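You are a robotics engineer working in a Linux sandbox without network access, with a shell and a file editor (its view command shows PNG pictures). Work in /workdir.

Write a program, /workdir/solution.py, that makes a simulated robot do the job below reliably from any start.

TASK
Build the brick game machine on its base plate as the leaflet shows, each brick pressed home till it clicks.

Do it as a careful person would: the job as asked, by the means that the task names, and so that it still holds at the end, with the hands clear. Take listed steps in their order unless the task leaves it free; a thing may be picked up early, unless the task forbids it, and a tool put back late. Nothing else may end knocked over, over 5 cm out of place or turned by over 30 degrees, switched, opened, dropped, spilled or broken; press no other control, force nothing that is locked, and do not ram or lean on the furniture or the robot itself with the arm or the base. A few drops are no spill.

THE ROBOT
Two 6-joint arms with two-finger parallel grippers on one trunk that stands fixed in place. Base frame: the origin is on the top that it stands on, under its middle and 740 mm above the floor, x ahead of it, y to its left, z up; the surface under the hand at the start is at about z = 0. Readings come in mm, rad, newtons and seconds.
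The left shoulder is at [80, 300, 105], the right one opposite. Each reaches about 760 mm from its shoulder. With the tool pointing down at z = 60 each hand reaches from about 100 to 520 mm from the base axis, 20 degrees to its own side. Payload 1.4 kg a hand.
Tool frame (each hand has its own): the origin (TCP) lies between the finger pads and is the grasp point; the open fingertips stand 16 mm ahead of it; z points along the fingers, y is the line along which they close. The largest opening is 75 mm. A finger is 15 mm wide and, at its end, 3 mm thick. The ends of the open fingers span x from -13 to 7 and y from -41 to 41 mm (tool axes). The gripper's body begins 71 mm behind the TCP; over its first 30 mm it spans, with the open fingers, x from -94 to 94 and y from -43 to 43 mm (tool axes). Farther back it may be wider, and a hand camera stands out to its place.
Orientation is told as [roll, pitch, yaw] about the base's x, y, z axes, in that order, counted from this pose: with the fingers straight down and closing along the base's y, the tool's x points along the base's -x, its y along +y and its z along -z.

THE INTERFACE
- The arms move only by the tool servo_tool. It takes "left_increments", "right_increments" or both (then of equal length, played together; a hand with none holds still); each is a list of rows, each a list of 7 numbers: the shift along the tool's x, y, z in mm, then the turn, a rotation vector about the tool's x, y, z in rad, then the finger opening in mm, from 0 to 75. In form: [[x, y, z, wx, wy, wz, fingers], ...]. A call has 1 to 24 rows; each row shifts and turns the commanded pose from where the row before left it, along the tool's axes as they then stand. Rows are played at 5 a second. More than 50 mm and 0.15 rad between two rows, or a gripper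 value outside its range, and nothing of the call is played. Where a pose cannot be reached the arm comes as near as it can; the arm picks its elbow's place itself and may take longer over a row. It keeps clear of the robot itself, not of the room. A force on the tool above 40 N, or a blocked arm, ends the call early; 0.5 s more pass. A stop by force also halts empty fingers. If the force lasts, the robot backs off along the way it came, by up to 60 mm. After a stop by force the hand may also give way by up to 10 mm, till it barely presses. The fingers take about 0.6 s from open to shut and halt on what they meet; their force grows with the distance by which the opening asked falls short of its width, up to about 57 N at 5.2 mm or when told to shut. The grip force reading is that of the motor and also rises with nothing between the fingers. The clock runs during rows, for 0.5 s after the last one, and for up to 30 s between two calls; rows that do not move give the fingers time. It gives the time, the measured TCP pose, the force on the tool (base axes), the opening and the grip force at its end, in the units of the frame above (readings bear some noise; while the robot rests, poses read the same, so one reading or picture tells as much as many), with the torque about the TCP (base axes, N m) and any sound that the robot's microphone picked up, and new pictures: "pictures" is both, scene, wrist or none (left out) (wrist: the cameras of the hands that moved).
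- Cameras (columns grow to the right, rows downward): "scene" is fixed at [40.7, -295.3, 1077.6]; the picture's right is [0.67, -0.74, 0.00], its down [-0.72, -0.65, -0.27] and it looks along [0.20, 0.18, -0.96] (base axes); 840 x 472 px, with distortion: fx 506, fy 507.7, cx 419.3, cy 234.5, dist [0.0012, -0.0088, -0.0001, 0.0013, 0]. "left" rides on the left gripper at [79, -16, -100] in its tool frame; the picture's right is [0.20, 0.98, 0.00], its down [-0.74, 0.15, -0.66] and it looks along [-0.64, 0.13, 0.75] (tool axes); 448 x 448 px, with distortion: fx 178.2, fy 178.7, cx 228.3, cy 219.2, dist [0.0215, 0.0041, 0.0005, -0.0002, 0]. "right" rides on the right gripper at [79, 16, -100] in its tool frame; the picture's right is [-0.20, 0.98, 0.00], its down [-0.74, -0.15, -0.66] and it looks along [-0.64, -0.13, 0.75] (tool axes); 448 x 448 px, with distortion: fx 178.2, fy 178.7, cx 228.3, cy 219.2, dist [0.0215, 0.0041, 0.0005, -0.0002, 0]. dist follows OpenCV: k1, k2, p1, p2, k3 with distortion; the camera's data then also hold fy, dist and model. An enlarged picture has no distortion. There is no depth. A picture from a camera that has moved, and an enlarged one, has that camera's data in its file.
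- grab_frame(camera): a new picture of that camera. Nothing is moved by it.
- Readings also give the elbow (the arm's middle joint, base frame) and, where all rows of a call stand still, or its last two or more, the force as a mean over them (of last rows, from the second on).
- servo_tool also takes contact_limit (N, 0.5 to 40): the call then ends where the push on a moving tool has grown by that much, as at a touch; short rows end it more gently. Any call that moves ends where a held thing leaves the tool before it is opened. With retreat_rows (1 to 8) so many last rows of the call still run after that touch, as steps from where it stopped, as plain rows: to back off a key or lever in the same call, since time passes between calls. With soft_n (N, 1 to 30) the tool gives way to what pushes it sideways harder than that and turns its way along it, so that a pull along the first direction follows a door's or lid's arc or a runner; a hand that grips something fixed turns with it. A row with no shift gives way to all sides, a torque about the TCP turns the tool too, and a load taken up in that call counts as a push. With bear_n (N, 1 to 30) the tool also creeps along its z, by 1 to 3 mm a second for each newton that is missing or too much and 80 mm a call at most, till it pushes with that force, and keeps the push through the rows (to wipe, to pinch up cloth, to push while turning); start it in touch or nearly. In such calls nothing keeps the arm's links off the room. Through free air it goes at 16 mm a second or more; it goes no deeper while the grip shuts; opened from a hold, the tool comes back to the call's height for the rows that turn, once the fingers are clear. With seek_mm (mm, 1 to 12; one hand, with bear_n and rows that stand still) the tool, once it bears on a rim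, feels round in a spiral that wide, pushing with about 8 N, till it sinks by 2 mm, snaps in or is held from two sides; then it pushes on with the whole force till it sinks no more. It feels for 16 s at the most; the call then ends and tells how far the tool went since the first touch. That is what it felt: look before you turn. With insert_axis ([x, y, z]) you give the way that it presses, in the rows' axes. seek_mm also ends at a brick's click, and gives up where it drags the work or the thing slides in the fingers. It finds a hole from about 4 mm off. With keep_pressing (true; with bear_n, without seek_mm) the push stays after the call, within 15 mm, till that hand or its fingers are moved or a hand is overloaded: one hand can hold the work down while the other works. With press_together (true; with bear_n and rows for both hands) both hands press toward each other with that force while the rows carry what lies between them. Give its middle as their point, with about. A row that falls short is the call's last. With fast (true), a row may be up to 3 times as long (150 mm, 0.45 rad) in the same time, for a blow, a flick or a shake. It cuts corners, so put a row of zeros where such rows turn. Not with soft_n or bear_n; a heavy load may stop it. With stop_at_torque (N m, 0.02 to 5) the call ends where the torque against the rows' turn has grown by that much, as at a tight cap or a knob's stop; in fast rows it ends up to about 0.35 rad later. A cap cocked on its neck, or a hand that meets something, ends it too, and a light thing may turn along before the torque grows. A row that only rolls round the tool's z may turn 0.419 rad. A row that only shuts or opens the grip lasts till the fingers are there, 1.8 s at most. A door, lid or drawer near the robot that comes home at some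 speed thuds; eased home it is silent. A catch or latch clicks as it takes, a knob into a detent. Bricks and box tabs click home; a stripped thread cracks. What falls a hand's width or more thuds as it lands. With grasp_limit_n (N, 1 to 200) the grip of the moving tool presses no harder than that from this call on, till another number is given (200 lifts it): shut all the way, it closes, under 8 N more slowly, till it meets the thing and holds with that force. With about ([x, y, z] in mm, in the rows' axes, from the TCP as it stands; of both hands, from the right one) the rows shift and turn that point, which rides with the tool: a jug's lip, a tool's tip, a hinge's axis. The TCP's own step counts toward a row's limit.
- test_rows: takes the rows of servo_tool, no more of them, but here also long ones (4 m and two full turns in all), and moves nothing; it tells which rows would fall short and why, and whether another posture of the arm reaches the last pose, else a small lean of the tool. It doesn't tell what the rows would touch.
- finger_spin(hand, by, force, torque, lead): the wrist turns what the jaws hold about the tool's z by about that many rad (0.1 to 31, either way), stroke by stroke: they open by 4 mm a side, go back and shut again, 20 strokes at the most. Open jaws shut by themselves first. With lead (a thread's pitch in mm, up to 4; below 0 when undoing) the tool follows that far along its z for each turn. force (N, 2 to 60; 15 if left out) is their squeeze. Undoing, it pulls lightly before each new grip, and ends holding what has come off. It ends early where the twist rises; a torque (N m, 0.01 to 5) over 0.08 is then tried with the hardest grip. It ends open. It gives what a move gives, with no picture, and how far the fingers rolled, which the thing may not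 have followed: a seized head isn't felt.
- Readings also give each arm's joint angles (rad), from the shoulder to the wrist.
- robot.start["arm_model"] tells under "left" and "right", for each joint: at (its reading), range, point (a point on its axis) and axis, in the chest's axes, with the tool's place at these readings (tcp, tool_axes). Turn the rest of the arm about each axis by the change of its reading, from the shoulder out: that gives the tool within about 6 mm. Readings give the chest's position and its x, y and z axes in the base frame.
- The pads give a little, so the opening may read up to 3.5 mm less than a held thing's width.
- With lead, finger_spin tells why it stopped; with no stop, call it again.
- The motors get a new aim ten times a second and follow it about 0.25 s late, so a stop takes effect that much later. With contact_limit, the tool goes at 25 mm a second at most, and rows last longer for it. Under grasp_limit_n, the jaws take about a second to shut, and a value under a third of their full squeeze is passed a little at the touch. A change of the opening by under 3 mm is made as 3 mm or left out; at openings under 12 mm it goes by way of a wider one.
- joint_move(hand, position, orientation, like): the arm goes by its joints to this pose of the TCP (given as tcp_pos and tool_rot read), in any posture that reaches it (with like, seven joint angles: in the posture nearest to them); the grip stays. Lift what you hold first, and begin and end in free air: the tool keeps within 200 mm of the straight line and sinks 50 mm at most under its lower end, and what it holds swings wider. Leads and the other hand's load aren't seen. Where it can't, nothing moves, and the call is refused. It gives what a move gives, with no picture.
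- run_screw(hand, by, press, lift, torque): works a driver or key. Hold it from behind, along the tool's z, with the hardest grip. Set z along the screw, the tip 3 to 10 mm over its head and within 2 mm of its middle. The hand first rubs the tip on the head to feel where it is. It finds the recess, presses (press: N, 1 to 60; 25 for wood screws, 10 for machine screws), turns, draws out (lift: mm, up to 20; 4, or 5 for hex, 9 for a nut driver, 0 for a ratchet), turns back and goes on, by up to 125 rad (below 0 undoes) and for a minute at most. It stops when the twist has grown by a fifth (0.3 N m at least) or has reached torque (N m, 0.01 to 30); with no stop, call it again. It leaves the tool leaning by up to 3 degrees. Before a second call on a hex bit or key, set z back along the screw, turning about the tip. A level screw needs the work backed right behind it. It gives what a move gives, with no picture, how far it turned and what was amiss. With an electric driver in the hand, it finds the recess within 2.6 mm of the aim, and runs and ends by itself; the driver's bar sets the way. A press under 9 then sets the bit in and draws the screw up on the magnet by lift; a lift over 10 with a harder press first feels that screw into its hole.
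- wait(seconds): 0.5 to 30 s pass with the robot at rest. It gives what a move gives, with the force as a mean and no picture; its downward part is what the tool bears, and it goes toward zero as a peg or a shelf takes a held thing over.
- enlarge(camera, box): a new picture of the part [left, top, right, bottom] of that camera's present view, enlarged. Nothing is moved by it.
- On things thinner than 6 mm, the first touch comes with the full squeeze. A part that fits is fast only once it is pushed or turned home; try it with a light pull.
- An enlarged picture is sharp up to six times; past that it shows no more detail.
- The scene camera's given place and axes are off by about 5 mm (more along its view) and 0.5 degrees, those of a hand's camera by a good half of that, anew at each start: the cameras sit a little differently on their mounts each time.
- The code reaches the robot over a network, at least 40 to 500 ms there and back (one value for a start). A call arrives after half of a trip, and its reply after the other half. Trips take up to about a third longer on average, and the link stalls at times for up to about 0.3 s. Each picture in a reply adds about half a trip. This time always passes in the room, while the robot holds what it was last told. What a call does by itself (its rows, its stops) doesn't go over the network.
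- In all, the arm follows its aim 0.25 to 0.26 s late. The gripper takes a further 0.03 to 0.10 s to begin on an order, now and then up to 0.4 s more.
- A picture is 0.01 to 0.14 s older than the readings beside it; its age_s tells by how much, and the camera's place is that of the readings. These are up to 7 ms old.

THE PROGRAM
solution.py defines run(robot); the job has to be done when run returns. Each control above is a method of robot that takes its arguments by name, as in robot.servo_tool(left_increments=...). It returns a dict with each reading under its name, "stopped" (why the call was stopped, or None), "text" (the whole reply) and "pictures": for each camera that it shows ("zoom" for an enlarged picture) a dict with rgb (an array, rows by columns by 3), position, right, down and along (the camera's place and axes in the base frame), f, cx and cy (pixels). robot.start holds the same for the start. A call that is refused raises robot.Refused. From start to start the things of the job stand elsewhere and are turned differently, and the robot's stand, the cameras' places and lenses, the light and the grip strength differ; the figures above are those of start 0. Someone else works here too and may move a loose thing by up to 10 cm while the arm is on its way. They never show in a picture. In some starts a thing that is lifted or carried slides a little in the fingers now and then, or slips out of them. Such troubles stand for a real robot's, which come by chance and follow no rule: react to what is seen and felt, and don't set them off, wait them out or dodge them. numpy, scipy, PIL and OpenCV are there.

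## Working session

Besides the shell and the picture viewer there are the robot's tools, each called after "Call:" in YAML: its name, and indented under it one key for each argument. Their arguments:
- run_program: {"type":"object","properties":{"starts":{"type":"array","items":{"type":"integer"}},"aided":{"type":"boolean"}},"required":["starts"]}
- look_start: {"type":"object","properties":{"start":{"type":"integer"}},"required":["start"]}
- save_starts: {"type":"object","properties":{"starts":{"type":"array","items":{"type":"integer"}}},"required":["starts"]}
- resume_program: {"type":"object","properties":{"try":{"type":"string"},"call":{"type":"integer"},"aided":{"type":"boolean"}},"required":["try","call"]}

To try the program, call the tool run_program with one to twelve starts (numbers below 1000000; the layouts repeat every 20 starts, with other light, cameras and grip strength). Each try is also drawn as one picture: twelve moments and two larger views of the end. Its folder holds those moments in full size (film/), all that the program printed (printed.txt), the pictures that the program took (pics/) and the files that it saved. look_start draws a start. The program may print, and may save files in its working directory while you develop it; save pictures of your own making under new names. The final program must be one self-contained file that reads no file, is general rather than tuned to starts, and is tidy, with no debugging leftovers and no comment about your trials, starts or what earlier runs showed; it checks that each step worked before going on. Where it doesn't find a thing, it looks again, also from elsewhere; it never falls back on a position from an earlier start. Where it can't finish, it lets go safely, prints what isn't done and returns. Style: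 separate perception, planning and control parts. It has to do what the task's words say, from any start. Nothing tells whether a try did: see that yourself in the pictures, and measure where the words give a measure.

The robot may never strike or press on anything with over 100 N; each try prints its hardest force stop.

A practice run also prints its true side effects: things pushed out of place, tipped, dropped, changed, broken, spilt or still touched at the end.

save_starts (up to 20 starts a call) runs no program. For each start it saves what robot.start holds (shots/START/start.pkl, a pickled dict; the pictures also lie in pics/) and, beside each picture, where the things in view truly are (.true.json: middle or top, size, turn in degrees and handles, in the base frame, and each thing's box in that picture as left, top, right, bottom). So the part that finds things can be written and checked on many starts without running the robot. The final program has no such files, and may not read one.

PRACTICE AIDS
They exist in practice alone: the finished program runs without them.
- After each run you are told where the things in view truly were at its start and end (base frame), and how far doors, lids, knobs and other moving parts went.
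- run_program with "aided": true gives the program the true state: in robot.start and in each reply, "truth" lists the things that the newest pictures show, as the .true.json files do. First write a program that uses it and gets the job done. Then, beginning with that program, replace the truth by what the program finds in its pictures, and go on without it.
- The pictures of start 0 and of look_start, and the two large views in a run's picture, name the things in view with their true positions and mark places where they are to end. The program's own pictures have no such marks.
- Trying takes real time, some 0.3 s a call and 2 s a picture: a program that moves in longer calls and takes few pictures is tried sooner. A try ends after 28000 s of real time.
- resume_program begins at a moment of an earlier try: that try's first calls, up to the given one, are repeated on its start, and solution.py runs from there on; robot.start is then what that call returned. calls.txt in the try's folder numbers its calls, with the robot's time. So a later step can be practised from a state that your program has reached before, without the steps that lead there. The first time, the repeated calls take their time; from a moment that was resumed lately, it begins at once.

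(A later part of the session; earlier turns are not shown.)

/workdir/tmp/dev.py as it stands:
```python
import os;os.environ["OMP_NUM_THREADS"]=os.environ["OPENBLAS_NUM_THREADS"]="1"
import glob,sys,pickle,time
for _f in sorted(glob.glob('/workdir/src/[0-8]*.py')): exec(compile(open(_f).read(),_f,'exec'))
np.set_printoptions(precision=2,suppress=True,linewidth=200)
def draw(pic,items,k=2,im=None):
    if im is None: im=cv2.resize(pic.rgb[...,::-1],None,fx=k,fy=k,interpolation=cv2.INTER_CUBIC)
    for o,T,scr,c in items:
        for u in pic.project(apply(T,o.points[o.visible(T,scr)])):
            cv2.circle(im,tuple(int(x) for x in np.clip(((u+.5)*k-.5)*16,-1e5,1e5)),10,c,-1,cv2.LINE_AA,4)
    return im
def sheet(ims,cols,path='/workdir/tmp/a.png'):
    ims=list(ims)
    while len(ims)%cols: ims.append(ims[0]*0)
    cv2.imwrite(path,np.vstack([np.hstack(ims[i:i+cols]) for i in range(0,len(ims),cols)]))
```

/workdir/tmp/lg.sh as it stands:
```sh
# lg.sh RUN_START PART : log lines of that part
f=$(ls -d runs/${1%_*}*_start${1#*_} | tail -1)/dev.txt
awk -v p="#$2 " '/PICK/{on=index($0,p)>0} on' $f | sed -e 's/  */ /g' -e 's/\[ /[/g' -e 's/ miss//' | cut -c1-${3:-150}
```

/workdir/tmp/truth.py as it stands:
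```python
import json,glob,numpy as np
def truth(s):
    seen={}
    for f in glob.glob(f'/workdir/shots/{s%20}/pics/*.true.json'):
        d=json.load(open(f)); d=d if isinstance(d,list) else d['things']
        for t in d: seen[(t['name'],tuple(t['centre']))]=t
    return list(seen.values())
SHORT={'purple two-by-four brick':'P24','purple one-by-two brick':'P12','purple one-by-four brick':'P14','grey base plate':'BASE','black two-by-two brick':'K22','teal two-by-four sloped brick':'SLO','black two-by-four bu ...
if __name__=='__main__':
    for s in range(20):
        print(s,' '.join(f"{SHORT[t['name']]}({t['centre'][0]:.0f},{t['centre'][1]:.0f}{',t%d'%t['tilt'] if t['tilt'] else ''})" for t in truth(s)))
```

```bash
cd /workdir && for s in 271:8 263:17 272:17 275:17; do echo "== $s"; sh tmp/lg.sh 034_${s%:*} ${s#*:} 200 | grep -B6 -A5 askew | head -14; done; ls -la runs/034_start279/ ; cat tmp/show.py
```

```text
== 271:8
[926 c536 v164] land 0 [0.03 -4.37 8.59 0.39 0.49 -1.74] 0.64 0.70 F [-2.5 2.4 1.3] W [325. -86. 53.1] [0.2 -0.4] d-0.3
[928 c538 v165] land 0 [-0.16 -0.74 8.65 -0.29 -1.04 0.08] 0.64 0.70 F [1.5 -1.8 1.3] W [324.4 -84.1 53.2] [0.3 -0.4] d-0.4
[930 c540 v166] land 0 [0.08 -0.47 8.58 -0.17 -1.14 0.2 ] 0.64 0.69 F [2.2 -2.2 0.8] W [324.2 -83.9 53.1] [0.3 -0.4] d-0.3
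[933 c542 v167] land 0 [0.01 -0.12 3.58 0.27 -0.74 0.35] 0.70 0.68 F [-1.3 0.9 2.1] W [323.5 -84.1 52.8] [0.2 -0.5] d-0.3
[936 c544 v168] push 3.5 [0. -0.07 3.52 0.43 -0.6 0.34] 0.66 0.69 F [-2.3 2.8 5. ] W [323.8 -83.8 52.6] [0.1 -0.4] d-0.3
[939 c546 v169] push 17.0 [0.01 0.18 3.07 2.18 -0.54 0.15] 0.92 0.68 F [-1.5 1.8 17.8] W [323.5 -81.3 49.2] [-0.6 -0.5] d-0.1
[942 c548 v170] PRINT Setback: the purple 2x4 brick sits askew in the fingers
[950 c552 v170] HEARD click, pop, pop, pop | ['_go', 'follow']
[969 c563 v171] found ['purple 1x4 brick [69. -483. 11.] y168 t2 s0.43']
[969 c563 v171] look_around
[980 c567 v172] found ['purple 2x4 brick [169. -47. 32.] y99 t90 s0.62', 'purple 2x4 brick [182. -19. 26.] y150 t81 s0.53', 'purple 1x2 brick [144. -32. 6.] y61 t90 s0.51', 'purple 1x2 brick [177. 3. 
[993 c570 v173] found ['black 2x2 brick [200. -87. 23.] y-9 t96 s0.46', 'white 1x2 plate [202. -84. 10.] y-4 t26 s0.40', 'white 1x2 plate [166. -67. 9.] y152 t1 s0.48', 'white 1x2 plate [219. 134. 11.
== 263:17
[1669 c1219 v324] land 0 [0.04 0.07 7.62 -0.52 0.5 0.21] 0.75 0.71 F [-0.5 0.6 -0.9] W [378.5 5. 130. ] [-0.1 -0.4] d0.0
[1673 c1223 v325] land 0 [-0.08 -0.25 3.71 -0.12 0.05 -0.23] 0.70 0.75 F [-1.8 2.5 0.7] W [377.8 4.2 130. ] [-0.1 -0.3] d0.1
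[1676 c1225 v326] push 3.5 [-0.11 -0.21 3.52 -0.1 0.1 -0.28] 0.71 0.73 F [-4.6 5.1 -0.2] W [377.6 4.2 129.2] [-0.2 -0.5] d0.1
[1678 c1227 v327] push 17.0 [-0.1 -0.26 2.91 -0.02 -0.06 -0.13] 0.72 0.74 F [-0.3 -0.4 17.5] W [375.8 4.7 127.2] [-0.3 -1. ] d0.1
[1680 c1228 v327] HEARD click | ['push', 'press']
[1680 c1229 v328] push 22.0 [-0.05 -0.35 -0.04 0.15 -0.2 -0.2 ] 0.72 0.74 F [-2.8 3.7 20. ] W [374.2 5.1 125.6] [-0.8 -1.3] d0.1
[1683 c1231 v329] PRINT Setback: the purple 2x4 plate sits askew in the fingers
[1690 c1235 v329] HEARD pop, pop, pop, pop, pop, pop | ['_go', 'follow']
[1695 c1237 v329] STOPPED stopped in row 10 (left hand): the force on the tool passed its limit at 42 N (the readings are from after the stop); the commanded pose is now the measured one ['stops so fa
[1695 c1237 v329] PRINT Setback: the left arm was stopped: stopped in row 10 (left hand): the force on the tool passed its limit at 42 N (the readings are from after the stop); the commanded pose is n
[1700 c1241 v329] HEARD click, click, click, click | ['_go', 'follow']
[1700 c1241 v329] STOPPED stopped in row 6 (left hand): the force on the tool passed its limit at 48 N (the readings are from after the stop); the commanded pose is now the measured one ['heard: click
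== 272:17
[1416 c1279 v382] land 0 [0.07 -0.04 7.33 1.47 0.38 -0.02] 0.78 0.73 F [-1.1 -2.4 -1.4] W [366.2 -77.6 129. ] [-0.2 -0.8] d0.0
[1420 c1283 v383] land 0 [-0.02 0.23 3.44 1.17 0.09 0.17] 0.76 0.75 F [-1.5 -1.8 2.1] W [366.1 -77.6 129.2] [-0.1 -0.8] d-0.0
[1422 c1285 v384] push 3.5 [-0.02 0.21 3.39 1.6 0.14 0.28] 0.75 0.75 F [-4. -2.4 2. ] W [365.8 -77.2 129.4] [-0.1 -0.8] d-0.1
[1424 c1287 v385] push 17.0 [-0.02 0.21 2.7 1.53 -0.02 0.2 ] 0.74 0.74 F [-5.1 -3.9 15. ] W [365.4 -77.6 128.4] [0.2 -1. ] d-0.1
[1426 c1288 v385] HEARD click | ['push', 'press']
[1426 c1289 v386] push 22.0 [-0.02 0.36 -0.34 0.36 0.06 0.16] 0.76 0.75 F [-2.4 -3.1 21. ] W [365.4 -77.5 128.1] [0.2 -1.1] d-0.4
[1428 c1291 v387] PRINT Setback: the purple 2x4 plate sits askew in the fingers
[1438 c1297 v387] STOPPED stopped in row 12 (right hand): the force on the tool passed its limit at 42 N (the readings are from after the stop); the commanded pose is now the measured one ['stops so f
[1438 c1297 v387] PRINT Setback: the right arm was stopped: stopped in row 12 (right hand): the force on the tool passed its limit at 42 N (the readings are from after the stop); the commanded pose is
[1444 c1301 v387] STOPPED stopped in row 6 (right hand): the force on the tool passed its limit at 41 N (the readings are from after the stop); the commanded pose is now the measured one ['stops so fa
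[1444 c1301 v387] PRINT Setback: the right arm was stopped: stopped in row 6 (right hand): the force on the tool passed its limit at 41 N (the readings are from after the stop); the commanded pose is 
[1448 c1305 v387] STOPPED stopped in row 6 (right hand): the force on the tool passed its limit at 46 N (the readings are from after the stop); the commanded pose is now the measured one ['stops so fa
== 275:17
[1923 c1363 v345] land 0 [-0.17 -0.28 7.27 1.14 -0.4 0.16] 0.68 0.68 F [0.3 -0.2 0.2] W [368.6 69.6 129.2] [0.3 -0.7] d-0.1
[1925 c1365 v346] land 0 [-0.05 0.32 3.22 0.34 0.15 0.28] 0.68 0.70 F [-6.1 5.5 -2.6] W [367.9 69.5 128.6] [0.3 -0.7] d0.2
[1928 c1367 v347] push 3.5 [-0.06 0.34 3.21 0.32 0.16 0.3 ] 0.67 0.70 F [-2.5 2.4 2.4] W [367.3 69.2 128.1] [0.3 -0.8] d0.2
[1930 c1369 v348] push 17.0 [-0.09 0.36 2.82 0.07 0.25 0.24] 0.67 0.71 F [-1.6 1.6 15.8] W [365.4 69.8 125.3] [-0. -1.4] d0.1
[1932 c1370 v348] HEARD click | ['push', 'press']
[1932 c1371 v349] push 22.0 [-0.15 0.47 -0.15 -0.43 0.38 0.28] 0.71 0.70 F [-2.5 4. 20.3] W [364.6 70.2 123.8] [-0.3 -1.6] d-0.0
[1935 c1373 v350] PRINT Setback: the purple 2x4 plate sits askew in the fingers
[1943 c1377 v350] STOPPED stopped in row 11 (left hand): the force on the tool passed its limit at 42 N (the readings are from after the stop); the commanded pose is now the measured one ['stops so fa
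[1943 c1377 v350] PRINT Setback: the left arm was stopped: stopped in row 11 (left hand): the force on the tool passed its limit at 42 N (the readings are from after the stop); the commanded pose is n
[1949 c1381 v350] STOPPED stopped in row 5 (left hand): the force on the tool passed its limit at 50 N (the readings are from after the stop); the commanded pose is now the measured one ['stops so far
[1949 c1381 v350] PRINT Setback: the left arm was stopped: stopped in row 5 (left hand): the force on the tool passed its limit at 50 N (the readings are from after the stop); the commanded pose is no
[1955 c1385 v350] STOPPED stopped in row 6 (left hand): the force on the tool passed its limit at 51 N (the readings are from after the stop); the commanded pose is now the measured one ['stops so far
total 40920
drwxr-xr-x  2 agent agent     4096 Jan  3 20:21 .
drwxr-xr-x 93 agent agent     4096 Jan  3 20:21 ..
-rw-r--r--  1 agent agent    38847 Jan  1  1970 calls.txt
-rw-r--r--  1 agent agent    81262 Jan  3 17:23 dev.txt
-rw-r--r--  1 agent agent  1399102 Jan  1  1970 film.png
-rw-r--r--  1 agent agent       66 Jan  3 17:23 printed.txt
-rw-r--r--  1 agent agent 40230161 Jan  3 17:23 rec.pkl
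-rw-r--r--  1 agent agent   133593 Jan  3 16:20 solution.py
exec(open('/workdir/tmp/dev.py').read())
KN={k.name:k for k in KIT}
def rec(r): return pickle.load(open(glob.glob(f'/workdir/runs/*{r}/rec.pkl')[-1] if '_' in r else sorted(glob.glob(f'/workdir/runs/*_start{r}/rec.pkl'))[-1],'rb'))
def picture(v):
    d=dict(v['data']);d['rgb']=cv2.imdecode(d['rgb'],1)
    return Picture(d,v['camera'],[s.moved(inverse(v['mount'])) for s in finger_solids(v['opening'])])
def shape_of(f): return piece_shape(KN[f[1]]) if f[1] in KN else model_shape(LEAFLET[:f[2]])
if __name__=='__main__':
    ims=[];k=1.5 if len(sys.argv)<4 else 1 if len(sys.argv)<6 else .7
    for a in sys.argv[1:]:
        r,i=a.split(':');R=rec(r);raw=i.endswith('r');i=int(i.rstrip('r'));p=picture(R['views'][i]);I=inverse(p.frame)
        F={f[1]:f for f in sorted(R['fits'],key=lambda f:f[6]) if f[0]==i and not raw}
        ims.append(draw(p,[(shape_of(f).outline,I@f[5],p.screens+[Solid(x).moved(I) for x in f[7]],(0,255,0) if f[1] in KN else (0,0,255)) for f in F.values()],k))
    sheet(ims,min(3 if k>.9 else 4,len(ims)))
```

```bash
cd /workdir && python3 tmp/show.py 279:149 279:150 279:150r 263:328 263:329 263:329r 2>&1 | tail -3; ls -la runs/034_start*/rec.pkl
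```

```text
-rw-r--r-- 1 agent agent 37071621 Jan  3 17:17 runs/034_start260/rec.pkl
-rw-r--r-- 1 agent agent 35877357 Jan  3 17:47 runs/034_start263/rec.pkl
-rw-r--r-- 1 agent agent 29715339 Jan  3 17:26 runs/034_start264/rec.pkl
-rw-r--r-- 1 agent agent 30883264 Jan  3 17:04 runs/034_start265/rec.pkl
-rw-r--r-- 1 agent agent 35951608 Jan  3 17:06 runs/034_start270/rec.pkl
-rw-r--r-- 1 agent agent 20271898 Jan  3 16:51 runs/034_start276/rec.pkl
-rw-r--r-- 1 agent agent 34341966 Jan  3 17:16 runs/034_start277/rec.pkl
-rw-r--r-- 1 agent agent 40230161 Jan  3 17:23 runs/034_start279/rec.pkl
```

View /workdir/tmp/a.png

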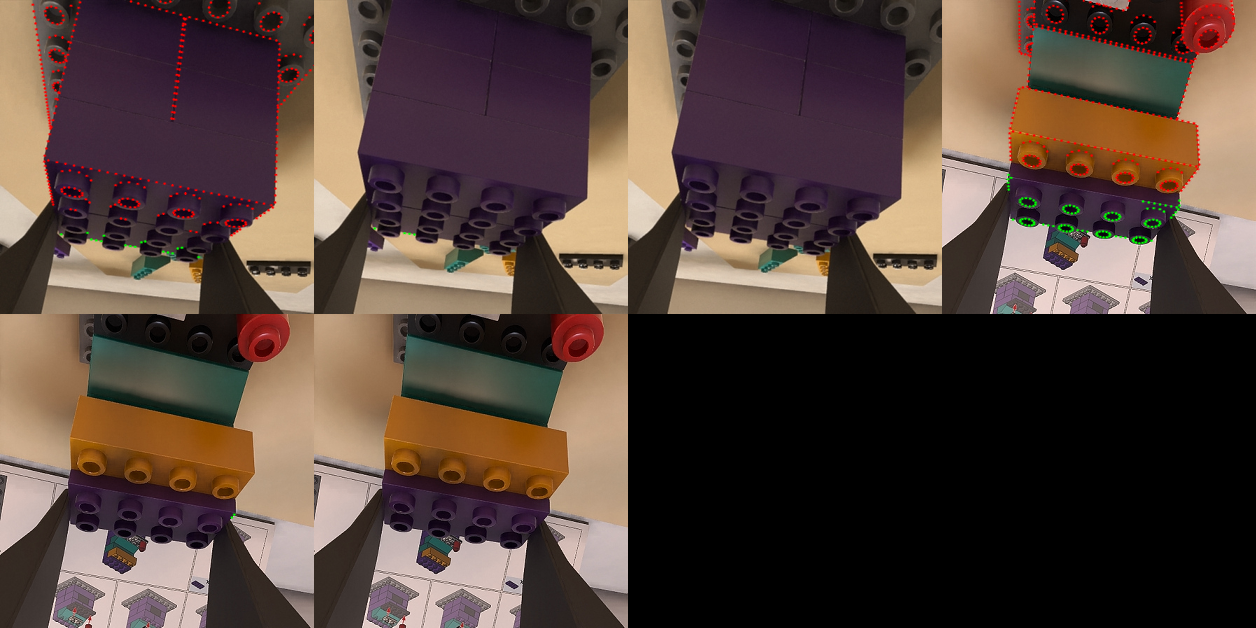

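```bash
cd /workdir && cat src/30_edges.py | sed -n 95,291p
```

```text
    q: np.ndarray
    push: np.ndarray
    opening: float

    @property
    def camera(self):
        return self.calibration.tool(self.q, self.push) @ self.calibration.mount

    def picture(self):
        fingers = [solid.moved(inverse(self.calibration.mount)) for solid in finger_solids(self.opening)]
        return Picture(self.data, self.camera, fingers)


def sample(image, pixels):
    pixels = pixels.astype(np.float32)
    return cv2.remap(image, pixels[..., 0], pixels[..., 1], cv2.INTER_CUBIC, borderMode=cv2.BORDER_REPLICATE)


class Outline:
    """Points along the edges and stud rims of joined bodies; seams within one colour are left out."""

    def __init__(self, solids, colours, studs=np.zeros((0, 3))):
        self.solids = solids
        self.studs = studs[np.min([solid.distance(studs + Z) for solid in solids], 0) > 0]
        rows = []
        for solid, colour in zip(solids, colours):
            rows += self._edges(solid, [other for other, c in zip(solids, colours) if c == colour and other is not solid])
        for stud, outward in itertools.product(self.studs, ring(12)):
            along = np.cross(Z, outward)
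            rows.append([*stud + outward * HOLE_RADIUS + STUD_HEIGHT * Z, *along, *Z, *Z, RIM])
            rows.append([*stud + outward * STUD_RADIUS, *along, *outward, *Z, STUD_FOOT])
        rows = np.array(rows)
        self.points, self.along, self.face_a, self.face_b = np.split(rows[:, :12], 4, 1)
        self.sort = rows[:, 12].astype(int)

    @classmethod
    def of_parts(cls, parts):
        return cls([part.kind.solid.moved(part.frame) for part in parts], [part.kind.colour for part in parts],
                   np.concatenate([apply(part.frame, part.kind.studs) for part in parts]))

    @classmethod
    def of_fingertips(cls, opening):
        outline = cls(finger_solids(opening, 1), ["black", "black"])
        outline.sort[:] = SMOOTH
        return outline

    @staticmethod
    def _edges(solid, alike):
        on_face = np.abs(solid.corners @ solid.planes[:, :3].T + solid.planes[:, 3]) < 1e-3
        for i, j in itertools.combinations(range(len(solid.corners)), 2):
            faces = solid.planes[on_face[i] & on_face[j], :3]
            if len(faces) < 2:
                continue
            span = solid.corners[j] - solid.corners[i]
            count = max(1, round(norm(span) / 2.2))
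            points = solid.corners[i] + np.outer((np.arange(count) + 0.5) / count, span)
            for other in alike:
                points = points[other.distance(points) > 0.5]
            for point in points:
                yield [*point, *unit(span), *faces[0], *faces[1], SMOOTH if faces[0] @ faces[1] > 0.9 else EDGE]

    def visible(self, frame, screens=()):
        """Indices of the points in sight; the frame and the screening solids are in the camera's axes."""
        eye = inverse(frame)[:3, 3]
        view = unit(eye - self.points)
        a, b = (view * self.face_a).sum(1), (view * self.face_b).sum(1)
        facing = np.choose(self.sort, [np.maximum(a, b) > 0.04, a * b < 0, a > 0.35, (a > 0.2) & (b > 0.2)])
        index = np.flatnonzero(facing)
        for solid in self.solids:
            index = index[~solid.blocks(self.points[index], eye, -0.05)]
        for solid in screens:
            index = index[~solid.blocks(apply(frame, self.points[index]), ORIGIN, 1.0)]
        offset = self.points[index, None] - self.studs
        ray = view[index, None]
        rise = np.where(np.abs(ray[..., 2]) < 1e-6, 1e-6, ray[..., 2])
        ends = np.sort([-offset[..., 2] / rise, (STUD_HEIGHT - 0.3 - offset[..., 2]) / rise], 0)
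        nearest = -(offset * ray)[..., :2].sum(2) / np.maximum((ray[..., :2] ** 2).sum(2), 1e-9)
        nearest = np.clip(nearest, np.maximum(ends[0], 1.0), ends[1])
        behind_stud = (ends[1] > 1.0) & (norm((offset + nearest[..., None] * ray)[..., :2]) < STUD_RADIUS + 0.15)
        return index[~behind_stud.any(1)]


@dataclass
class Fit:
    frame: np.ndarray        # the body in the camera's axes
    score: float             # share of its outline that lies on edges
    rim_score: float = None  # the same for the stud rims alone, where some are in sight


class Fitter:
    """Finds the pose of an outline in a picture, from a guess with given standard deviations."""

    def __init__(self, picture, outline, screens=()):
        self.picture, self.outline, self.screens = picture, outline, screens

    def _layout(self, frame, index=None):
        """Visible points: indices, pixels, pixel motion and normals (outward at the studs)."""
        if index is None:
            index = self.outline.visible(frame, self.screens)
            index = index[self.picture.contains(self.picture.project(apply(frame, self.outline.points[index])))]
        pixels, motion = self.picture.motion(frame, self.outline.points[index])
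        along = unit(np.einsum("nij,nj->ni", motion[:, :, :3], self.outline.along[index]))
        return index, pixels, motion, along[:, ::-1] * [-1, 1]

    def search(self, frame, covariance, keep=3):
        """The best distinct poses among many drawn around the guess."""
        index, pixels, motion, normals = self._layout(frame)
        if len(index) < 12:
            return [frame]
        random = np.random.default_rng(0)
        chosen = random.permutation(len(index))[:220]
        pixels, motion, normals = pixels[chosen], motion[chosen], normals[chosen]
        layer = np.round(np.arctan2(normals[:, 1], normals[:, 0]) * DIRECTIONS / 2 / np.pi).astype(int) % DIRECTIONS
        layer = np.where(self.outline.sort[index[chosen]] >= RIM, layer, DIRECTIONS + layer % (DIRECTIONS // 2))
        root = np.linalg.cholesky(covariance)
        _, reach, axes = np.linalg.svd((motion @ root).reshape(-1, 6) / np.sqrt(len(pixels)), full_matrices=False)
        root = root @ axes.T
        effect = (motion @ root).astype(np.float32)
        width, height = self.picture.size
        maps = self.picture.edge_maps(2.0).ravel()

        def merit(draws):
            single = draws.astype(np.float32)
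            u = np.clip(single @ effect[:, 0].T + np.float32(pixels[:, 0] + 0.5), 0, width - 1).astype(np.int32)
            v = np.clip(single @ effect[:, 1].T + np.float32(pixels[:, 1] + 0.5), 0, height - 1).astype(np.int32)
            return maps[(layer * height + v) * width + u].mean(1) - 0.004 * (draws ** 2).sum(1)

        count = int(np.clip(np.prod(1 + reach / 1.5) * 6, 300, 12000))
        draws = np.r_[np.zeros((1, 6)), random.normal(size=(count, 6)) * np.where(reach > 2, 1.2, 0.5)]
        merits = merit(draws)
        best = np.argsort(-merits)[:24]
        draws, merits = draws[best], merits[best]
        for step in (3, 2.5, 2, 1.5, 1.2, 1, 0.7, 0.5):
            trials = draws[:, None] + random.normal(size=(len(draws), 24, 6)) * np.minimum(0.6 * step / reach, 0.6)
            trials[:, 0] = draws
            results = merit(trials.reshape(-1, 6)).reshape(len(draws), -1)
            draws, merits = trials[np.arange(len(draws)), results.argmax(1)], results.max(1)
        distinct = []
        for draw in draws[np.argsort(-merits)]:
            if all(norm((draw - other) * reach) > 3 for other in distinct):
                distinct.append(draw)
        return [twisted(frame, root @ draw) for draw in distinct[:keep]]

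    def _crossings(self, index, pixels, normals, reach):
        """Edges that cross the normals: for each its point's number, its offset and its sureness."""
        steps = np.arange(-reach, reach + 0.01, 0.5)
        line = pixels[:, None] + normals[:, None] * steps[:, None]
        dx, dy = (sample(image, line) for image in self.picture.slopes)
        nx, ny = normals.T[..., None, None]
        across = dx * nx + dy * ny
        slope, aslant = norm(across), norm(dx * ny - dy * nx)
        wrong_way = (self.outline.sort[index] >= RIM)[:, None] & (across.sum(2) < 0)
        weight = self.picture.sureness(slope, sample(self.picture.smooth, line)) ** 2 * ~wrong_way
        weight *= np.exp(-(aslant / (0.6 * slope + 1e-6)) ** 2)
        owner, step = np.nonzero((slope[:, 1:-1] > slope[:, :-2]) & (slope[:, 1:-1] >= slope[:, 2:]))
        before, peak, after = (slope[owner, step + k] for k in range(3))
        offset = steps[step + 1] + 0.25 * (after - before) / (2 * peak - before - after)
        return owner, offset, weight[owner, step + 1]

    def refine(self, frame, guess, covariance):
        stiffness = np.linalg.inv(covariance)
        for widths in ((2.0, 1.6, 1.3, 1.0), (1.0, 0.8, 0.6, 0.6, 0.5, 0.5, 0.5)):
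            index, pixels, motion, normals = self._layout(frame)
            if len(index) < 12:
                return Fit(frame, 0.0)
            owner, offset, sureness = self._crossings(index, pixels, normals, round(3 * widths[0]))
            effect = np.einsum("ni,nij->nj", normals, motion)[owner]
            strayed, twist = twist_between(guess, frame), np.zeros(6)
            for width in widths:
                weight = sureness * np.exp(-0.5 * ((offset - effect @ twist) / width) ** 2)
                weight /= np.bincount(owner, weight, len(index))[owner] + 0.2
                information = effect.T @ (effect * weight[:, None]) / width ** 2
                twist = np.linalg.solve(information + stiffness,
                                        effect.T @ (weight * offset) / width ** 2 - stiffness @ strayed)
            frame = twisted(frame, twist)
        match = np.zeros(len(index))
        np.maximum.at(match, owner, np.sqrt(sureness) * np.exp(-0.5 * ((offset - effect @ twist) / 0.7) ** 2))
        rims = self.outline.sort[index] == RIM
        return Fit(frame, match.mean(), match[rims].mean() if rims.sum() > 5 else None)

    def fit(self, guess, covariance, keep=3):
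        """Searches in a smaller picture first where the guess may be off by many pixels."""
        scale = self.picture.f / max(guess[2, 3], 1)
        if scale > 2.2 and scale * np.sqrt(covariance[0, 0] + covariance[1, 1]) > 9:
            coarse = Fitter(self.picture.halved, self.outline, self.screens)
            starts = [coarse.refine(start, guess, covariance).frame for start in coarse.search(guess, covariance, keep)]
        else:
            starts = self.search(guess, covariance, keep)
        best = max((self.refine(start, guess, covariance) for start in starts), key=lambda fit: fit.score)
        return self.refine(best.frame, guess, covariance)


def spread(shifts, turns, about=ORIGIN, axes=np.eye(3)):
    """Covariance of a twist from standard deviations of shifts and of turns about a point, along the axes."""
    lever = np.kron(np.eye(2), axes)
    lever[:3, 3:] = np.cross(about, axes.T).T
    return lever @ np.diag(np.r_[np.ones(3) * shifts, np.ones(3) * turns] ** 2) @ lever.T
```

```bash
cd /workdir && head -24 runs/034_start276/dev.txt | cut -c1-170; sh tmp/lg.sh 034_276 4 210 | head -50
```

```text
[6 c5 v0] mount 0.53
[11 c9 v1] mount 0.59
[191 c103 v43] board [ 289.5 -421.5] offsets [array([-132.34,  -13.45,    4.66,  -38.29,   21.3 ,  -56.47]), array([138.88,  -0.02, -21.67,  -7.38,  24.12, -15.14])]
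[191 c103 v43]    teal 2x4 brick [ 386. -365.   20.] y64 t1 s0.98
[191 c103 v43]    purple 1x4 brick [ 79. 108.  13.] y10 t1 s0.98
[191 c103 v43]    purple 2x4 brick [296. 191.  16.] y100 t1 s0.97
[191 c103 v43]    black 2x2 brick [ 340. -128.   17.] y71 t0 s0.95
[191 c103 v43]    purple 2x4 brick [276. 380.  17.] y133 t12 s0.95
[191 c103 v43]    purple 2x4 brick [478. 277.  18.] y4 t1 s0.95
[191 c103 v43]    purple 2x4 brick [438. 156.  16.] y136 t1 s0.94
[191 c103 v43]    purple 2x4 brick [395. 405.  13.] y17 t22 s0.93
[191 c103 v43]    teal sloped brick [ 435. -258.   20.] y-178 t0 s0.93
[191 c103 v43]    yellow 2x4 brick [ 421. -144.   18.] y147 t1 s0.91
[191 c103 v43]    purple 2x4 brick [357. 144.  19.] y136 t1 s0.89
[191 c103 v43]    purple 1x2 brick [ 244. -245.   19.] y156 t17 s0.88
[191 c103 v43]    purple 1x2 brick [ 299. -278.   23.] y91 t1 s0.87
[191 c103 v43]    yellow 2x4 brick [ 341. -158.   21.] y147 t0 s0.86
[191 c103 v43]    purple 2x4 brick [397. 265.  19.] y4 t1 s0.84
[191 c103 v43]    purple 1x4 brick [ 175. -428.   10.] y-94 t90 s0.84
[191 c103 v43]    purple 2x4 plate [187. 372.   6.] y84 t3 s0.82
[191 c103 v43]    purple 1x4 brick [165. 120.  12.] y10 t1 s0.80
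[191 c103 v43]    purple 2x4 brick [214. 179.  20.] y100 t1 s0.79
[191 c103 v43]    red round brick [102.  63.   6.] y-84 t90 s0.79
[191 c103 v43]    red round brick [186.  73.   6.] y-83 t90 s0.79
[427 c277 v95] PICK #4 black 2x2 brick [259. -142. 21.] y71 t1 s0.78 right own 73 cost 1.8 facing 0 pitch -0.30 studs False skew 0.00 None
[436 c281 v96] found ['black 2x2 brick [259. -140. 21.] y71 t1 s0.82']
[450 c297 v99] grasp err [-0.68 -0.09 0.91 0.22 -0.51 -0.15] pulses 9 s0.67
[454 c301 v100] held 30.6 0.65 [-1.09 0.09 0.69 0.23 0.27 -0.26]
[458 c303 v101] PRINT Setback: the model is not where it was
[477 c318 v102] found ['black 2x2 brick [149. -42. 22.] y0 t0 s0.50']
[477 c318 v102] look_around
[481 c320 v103] found ['purple 1x2 brick [160. -261. 11.] y-35 t90 s0.61', 'black 2x2 brick [149. -43. 11.] y0 t180 s0.73', 'white 1x2 plate [159. -42. 5.] y90 t0 s0.48', 'white 1x2 plate [286. 24. 17.] y75 t1 
[481 c320 v103] find_model
[494 c326 v104] inspect_model
[496 c328 v105] PICK #4 black 2x2 brick [340. -128. 21.] y71 t0 s0.95 right own 153 cost 3.1 facing 0 pitch -0.30 studs False skew 0.00 None
[507 c333 v106] found []
[507 c333 v106] look_around
[513 c335 v107] found ['purple 1x2 brick [215. -290. 18.] y91 t0 s0.84', 'purple 1x2 brick [162. -260. 16.] y142 t90 s0.42', 'black 2x4 plate [330. -36. 12.] y165 t1 s0.50', 'black 2x2 brick [326. -146. 15.] y5
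[523 c338 v108] found ['purple 2x4 brick [307. 5. 27.] y75 t1 s0.57', 'purple 2x4 brick [342. 15. 22.] y75 t89 s0.45', 'black 2x4 plate [329. -35. 14.] y165 t0 s0.45', 'black 2x2 brick [275. -8. 13.] y-105 t91 
[535 c341 v109] found ['black 2x4 plate [330. -37. 14.] y165 t0 s0.41', 'teal sloped brick [438. -258. 20.] y-178 t0 s0.81', 'white 1x2 plate [312. -41. 14.] y165 t1 s0.41', 'white 1x2 plate [343. -50. 15.] y-1
[546 c345 v110] found ['yellow 2x4 brick [421. -145. 20.] y147 t0 s0.99']
[555 c348 v111] found ['purple 1x2 brick [237. -267. 9.] y-27 t90 s0.58', 'purple 1x2 brick [299. -281. 22.] y91 t1 s0.75', 'purple 1x4 brick [257. -428. 8.] y-94 t90 s0.76', 'black 2x4 plate [376. -293. 16.] y
[560 c350 v112] found ['purple 1x2 brick [243. -246. 19.] y156 t17 s0.48', 'black 2x2 brick [232. -32. 23.] y90 t2 s0.41', 'yellow 2x4 brick [424. -147. 22.] y147 t1 s0.80']
[560 c350 v112] PRINT Setback: the black 2x2 brick does not lie as it was seen before
[560 c350 v112] PICK #4 black 2x2 brick [149. -43. 12.] y0 t180 s0.73 right own 121 cost 22.1 facing 2 pitch -2.62 studs False skew 0.00 [350. 188. 25.]
[593 c356 v113] found ['black 2x2 brick [143. -43. 16.] y90 t90 s0.70']
[593 c356 v113] PRINT Setback: the black 2x2 brick does not lie as it was seen before
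[593 c356 v113] PICK #4 black 2x2 brick [143. -43. 16.] y90 t90 s0.70 right own 116 cost 11.9 facing 3 pitch -1.05 studs False skew 0.00 [350. 200. 9.]
[602 c359 v114] found ['black 2x2 brick [144. -43. 15.] y90 t90 s0.65']
[609 c367 v116] grasp err [0.12 0.12 0.79 -0.81 0.23 0.16] pulses 2 s0.73
[614 c371 v117] held 30.8 0.69 [0.03 -2. 1. -1.66 0.35 0.82]
[629 c381 v118] found []
[629 c381 v118] look_around
[639 c385 v119] found ['black 2x2 brick [427. 200. 22.] y-25 t90 s0.80']
[639 c385 v119] PICK #4 black 2x2 brick [427. 200. 25.] y-25 t90 s0.80 left own 186 cost 11.7 facing 3 pitch -1.05 studs False skew 0.00 [350. 200. 9.]
[648 c387 v120] found []
[652 c392 v121] grasp err [0.79 -0.21 -0.47 0.3 0.49 0.04] pulses 0 s0.93
[656 c396 v122] held 31.3 0.91 [0.33 -0.83 0.24 -0.14 0.44 -0.05]
[672 c406 v123] found ['black 2x2 brick [347. 200. 18.] y29 t0 s0.86', 'black 2x2 brick [495. 221. 19.] y-164 t86 s0.46']
[672 c406 v123] PICK #4 black 2x2 brick [347. 200. 21.] y29 t0 s0.86 left own 162 cost 1.8 facing 0 pitch -0.30 studs False skew 0.00 None
[675 c408 v124] found ['black 2x2 brick [346. 200. 17.] y28 t0 s0.94']
[680 c413 v125] grasp err [-1.33 0.62 -1.16 0.22 -0.73 -0.15] pulses 0 s0.75
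[685 c417 v126] held 30.6 0.72 [-1.28 0.22 -1.43 0.15 0.71 -0.05]
[688 c419 v127] appro 0 [-1.02 -1.35 31.19 0.2 0.24 1.78] 0.72 0.85 F [-5.1 6.7 -3. ] W [386.9 14.5 32.5] [0.3 0.1] d0.0
[699 c430 v128] land 0 [-5.64 -0.39 6.31 0.12 -0.55 0.03] 0.64 0.72 F [-1.7 1.7 1.4] W [386.8 15. 32.8] [0.4 -0.2] d0.2
[701 c432 v129] land 0 [0.29 2.57 6.72 -0.29 -1.34 0.56] 0.65 0.74 F [0.6 -0.9 1.2] W [386.4 14.1 33.2] [0.5 -0. ] d0.5
[702 c434 v130] land 0 [-0.78 0.91 6.7 -0.55 -0.9 0.54] 0.66 0.74 F [0.6 -0.2 0.2] W [386.5 14.7 33.1] [0.3 -0. ] d-0.4
[704 c436 v131] land 0 [0.38 0.32 6.83 -1.13 -1.62 0.03] 0.68 0.73 F [1.9 -1.9 0.8] W [387. 15.5 32.9] [0.2 -0.1] d1.0
[705 c438 v132] land 0 [-0.17 -0.33 8.51 -0.53 -0.41 0.49] 0.68 0.74 F [-2.1 1.8 -1.4] W [389. 14.4 32.9] [0.3 0.2] d-0.5
[706 c440 v133] land 0 [0.15 -0.31 8.68 -0.6 -0.5 0.04] 0.69 0.74 F [2. -2.5 1. ] W [388.9 15.5 33.2] [0.3 0.1] d-0.4
[710 c444 v134] land 0 [-0.27 -0. 3.68 -0.23 0.01 0.2 ] 0.69 0.74 F [-1.3 2.2 1.3] W [388.2 15.4 32.8] [0.2 -0.1] d-0.3
[712 c446 v135] push 3.5 [-0.33 0.01 3.75 -0.18 0.02 0.22] 0.66 0.74 F [-0.7 0.2 3.9] W [388.5 15.9 32.5] [0.2 -0.2] d-0.2
[714 c448 v136] push 9.0 [-0.28 -0.09 3.33 -0.42 -0.05 0.04] 0.67 0.74 F [-1.7 -1. 9. ] W [388.1 15.8 31.6] [0. -0.2] d-0.3
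[716 c450 v137] push 12.0 [-0.34 -0.02 2.89 -0.18 0.03 0.23] 0.68 0.74 F [-1.3 2.9 11.3] W [388.1 15.9 31. ] [-0.1 -0.3] d-0.4
```

```bash
cd /workdir && cat src/36_calibrate.py; cat tmp/t42.py; ls shots | tr '\n' ' '; cat tmp/dev.py
```

```text
# =============================================================================
# Perception: calibration from the fingertips and from things seen in several views
# =============================================================================

def mount_from_fingertips(view):
    """The camera's true pose on the tool, and how well the fingertips were matched."""
    mount = view.calibration.mount
    fit = Fitter(view.picture(), Outline.of_fingertips(view.opening)).fit(
        inverse(mount), spread([3, 3, 7], 0.004, TIP * Z, mount[:3, :3]))
    return inverse(fit.frame), fit.score


class Sighting:
    """A thing in one view. It is kept in the camera's axes, so it follows a new calibration."""

    def __init__(self, view, thing):
        self.view, self.shape, self.score = view, thing.shape, thing.score
        self.seen = inverse(view.camera) @ thing.frame

    @property
    def thing(self):
        return Thing(self.shape, self.view.camera @ self.seen, self.score)


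def group_sightings(sightings, reach):
    """The sightings of each thing, the best one first."""
    groups = []
    for sighting in sorted(sightings, key=lambda sighting: -sighting.score):
        thing = sighting.thing
        match = min(groups, key=lambda group: norm(group[0].thing.centre - thing.centre), default=None)
        if match and match[0].thing.coincides(thing, reach) and all(s.view is not sighting.view for s in match):
            match.append(sighting)
        else:
            groups.append([sighting])
    return groups


def calibrate(calibrations, plate_sightings, groups=()):
    """Sets joint offsets and camera mounts so that all views agree on a level base plate and on the pieces' tops."""
    plate = plate_sightings[0].thing.frame
    plate = pose(rot(Z * heading(plate)), [*plate[:2, 3], BOARD_HEIGHT])
    quarters = [turn(Z * np.pi / 2 * np.round((heading(plate) - heading(s.thing.frame)) * 2 / np.pi))
                for s in plate_sightings]
    groups = [group for group in groups if len(group) > 1]
    views = {s.view for s in itertools.chain(plate_sightings, *groups)}

    def adopt(values):
        for calibration, own in zip(calibrations, values[3:].reshape(-1, 9)):
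            calibration.adjust(own)
        return twisted(plate, np.array([values[0], values[1], 0, 0, 0, values[2] / 100]))

    def misfit(values):
        level = adopt(values)
        cameras = {view: view.camera for view in views}
        errors = [twist_between(level, cameras[s.view] @ s.seen @ quarter) / np.repeat([0.7, 0.004], 3)
                  for s, quarter in zip(plate_sightings, quarters)]
        for group in groups:
            tops = np.array([apply(cameras[s.view] @ s.seen, s.shape.kind.height * Z) for s in group])
            rays = unit(tops - [cameras[s.view][:3, 3] for s in group])
            weights = (np.eye(3) - 0.8 * rays[:, None] * rays[..., None]).reshape(-1, 3) / 1.2
            weighted = np.einsum("ij,ij->i", weights, np.repeat(tops, 3, 0))
            errors.append(weights @ np.linalg.solve(weights.T @ weights, weights.T @ weighted) - weighted)
        return np.concatenate([*errors, values[3:]])

    values = least_squares(misfit, np.zeros(3 + 9 * len(calibrations)), method="lm", max_nfev=90).x
    return adopt(least_squares(misfit, values, loss="cauchy", f_scale=2.5, max_nfev=12).x)
import sys,re;sys.path.insert(0,'tmp')
from truth import *
N={'P24':'purple 2x4 brick','P12':'purple 1x2','P14':'purple 1x4','BASE':'grey','K22':'black 2x2','SLO':'teal sloped','KPL':'black 2x4','T24':'teal 2x4','RED':'red','WHI':'white','Y24':'yellow','PPL':'purple 2x4 plate'}
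for f in sorted(glob.glob(f'runs/{sys.argv[1]}*/dev.txt')):
    s=int(f.split('start')[-1][:-8]);L=[]
    for l in open(f):
        if 'PICK' in l:break
        m=re.search(r'\]    (.*) \[(.*)\] y.* s(.*)',l)
        if m:L.append((m[1],np.array(m[2].split(),float),m[3]))
    o=[];E=[]
    for t in truth(s):
        k=SHORT[t['name']]
        if k=='BRD':continue
        c=[(np.linalg.norm(p-t['centre']),p,sc) for n,p,sc in L if n.startswith(N[k])];c=min(c,key=lambda c:c[0],default=None)
        if c is None or c[0]>45:o.append(f"MISS {k}{t['centre']} t{t['tilt']}")
        else:E.append(c[1]-t['centre'])
    print(s,len(L),*o,'err mean',np.mean(E,0).round(),'max',np.abs(E).max(0).round(),[(p,sc) for n,p,sc in L if 'black 2x4' in n])
0 1 10 11 12 13 14 15 16 17 18 19 2 224 244 3 4 5 6 7 8 9 import os;os.environ["OMP_NUM_THREADS"]=os.environ["OPENBLAS_NUM_THREADS"]="1"
import glob,sys,pickle,time
for _f in sorted(glob.glob('/workdir/src/[0-8]*.py')): exec(compile(open(_f).read(),_f,'exec'))
np.set_printoptions(precision=2,suppress=True,linewidth=200)
def draw(pic,items,k=2,im=None):
    if im is None: im=cv2.resize(pic.rgb[...,::-1],None,fx=k,fy=k,interpolation=cv2.INTER_CUBIC)
    for o,T,scr,c in items:
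        for u in pic.project(apply(T,o.points[o.visible(T,scr)])):
            cv2.circle(im,tuple(int(x) for x in np.clip(((u+.5)*k-.5)*16,-1e5,1e5)),10,c,-1,cv2.LINE_AA,4)
    return im
def sheet(ims,cols,path='/workdir/tmp/a.png'):
    ims=list(ims)
    while len(ims)%cols: ims.append(ims[0]*0)
    cv2.imwrite(path,np.vstack([np.hstack(ims[i:i+cols]) for i in range(0,len(ims),cols)]))
```

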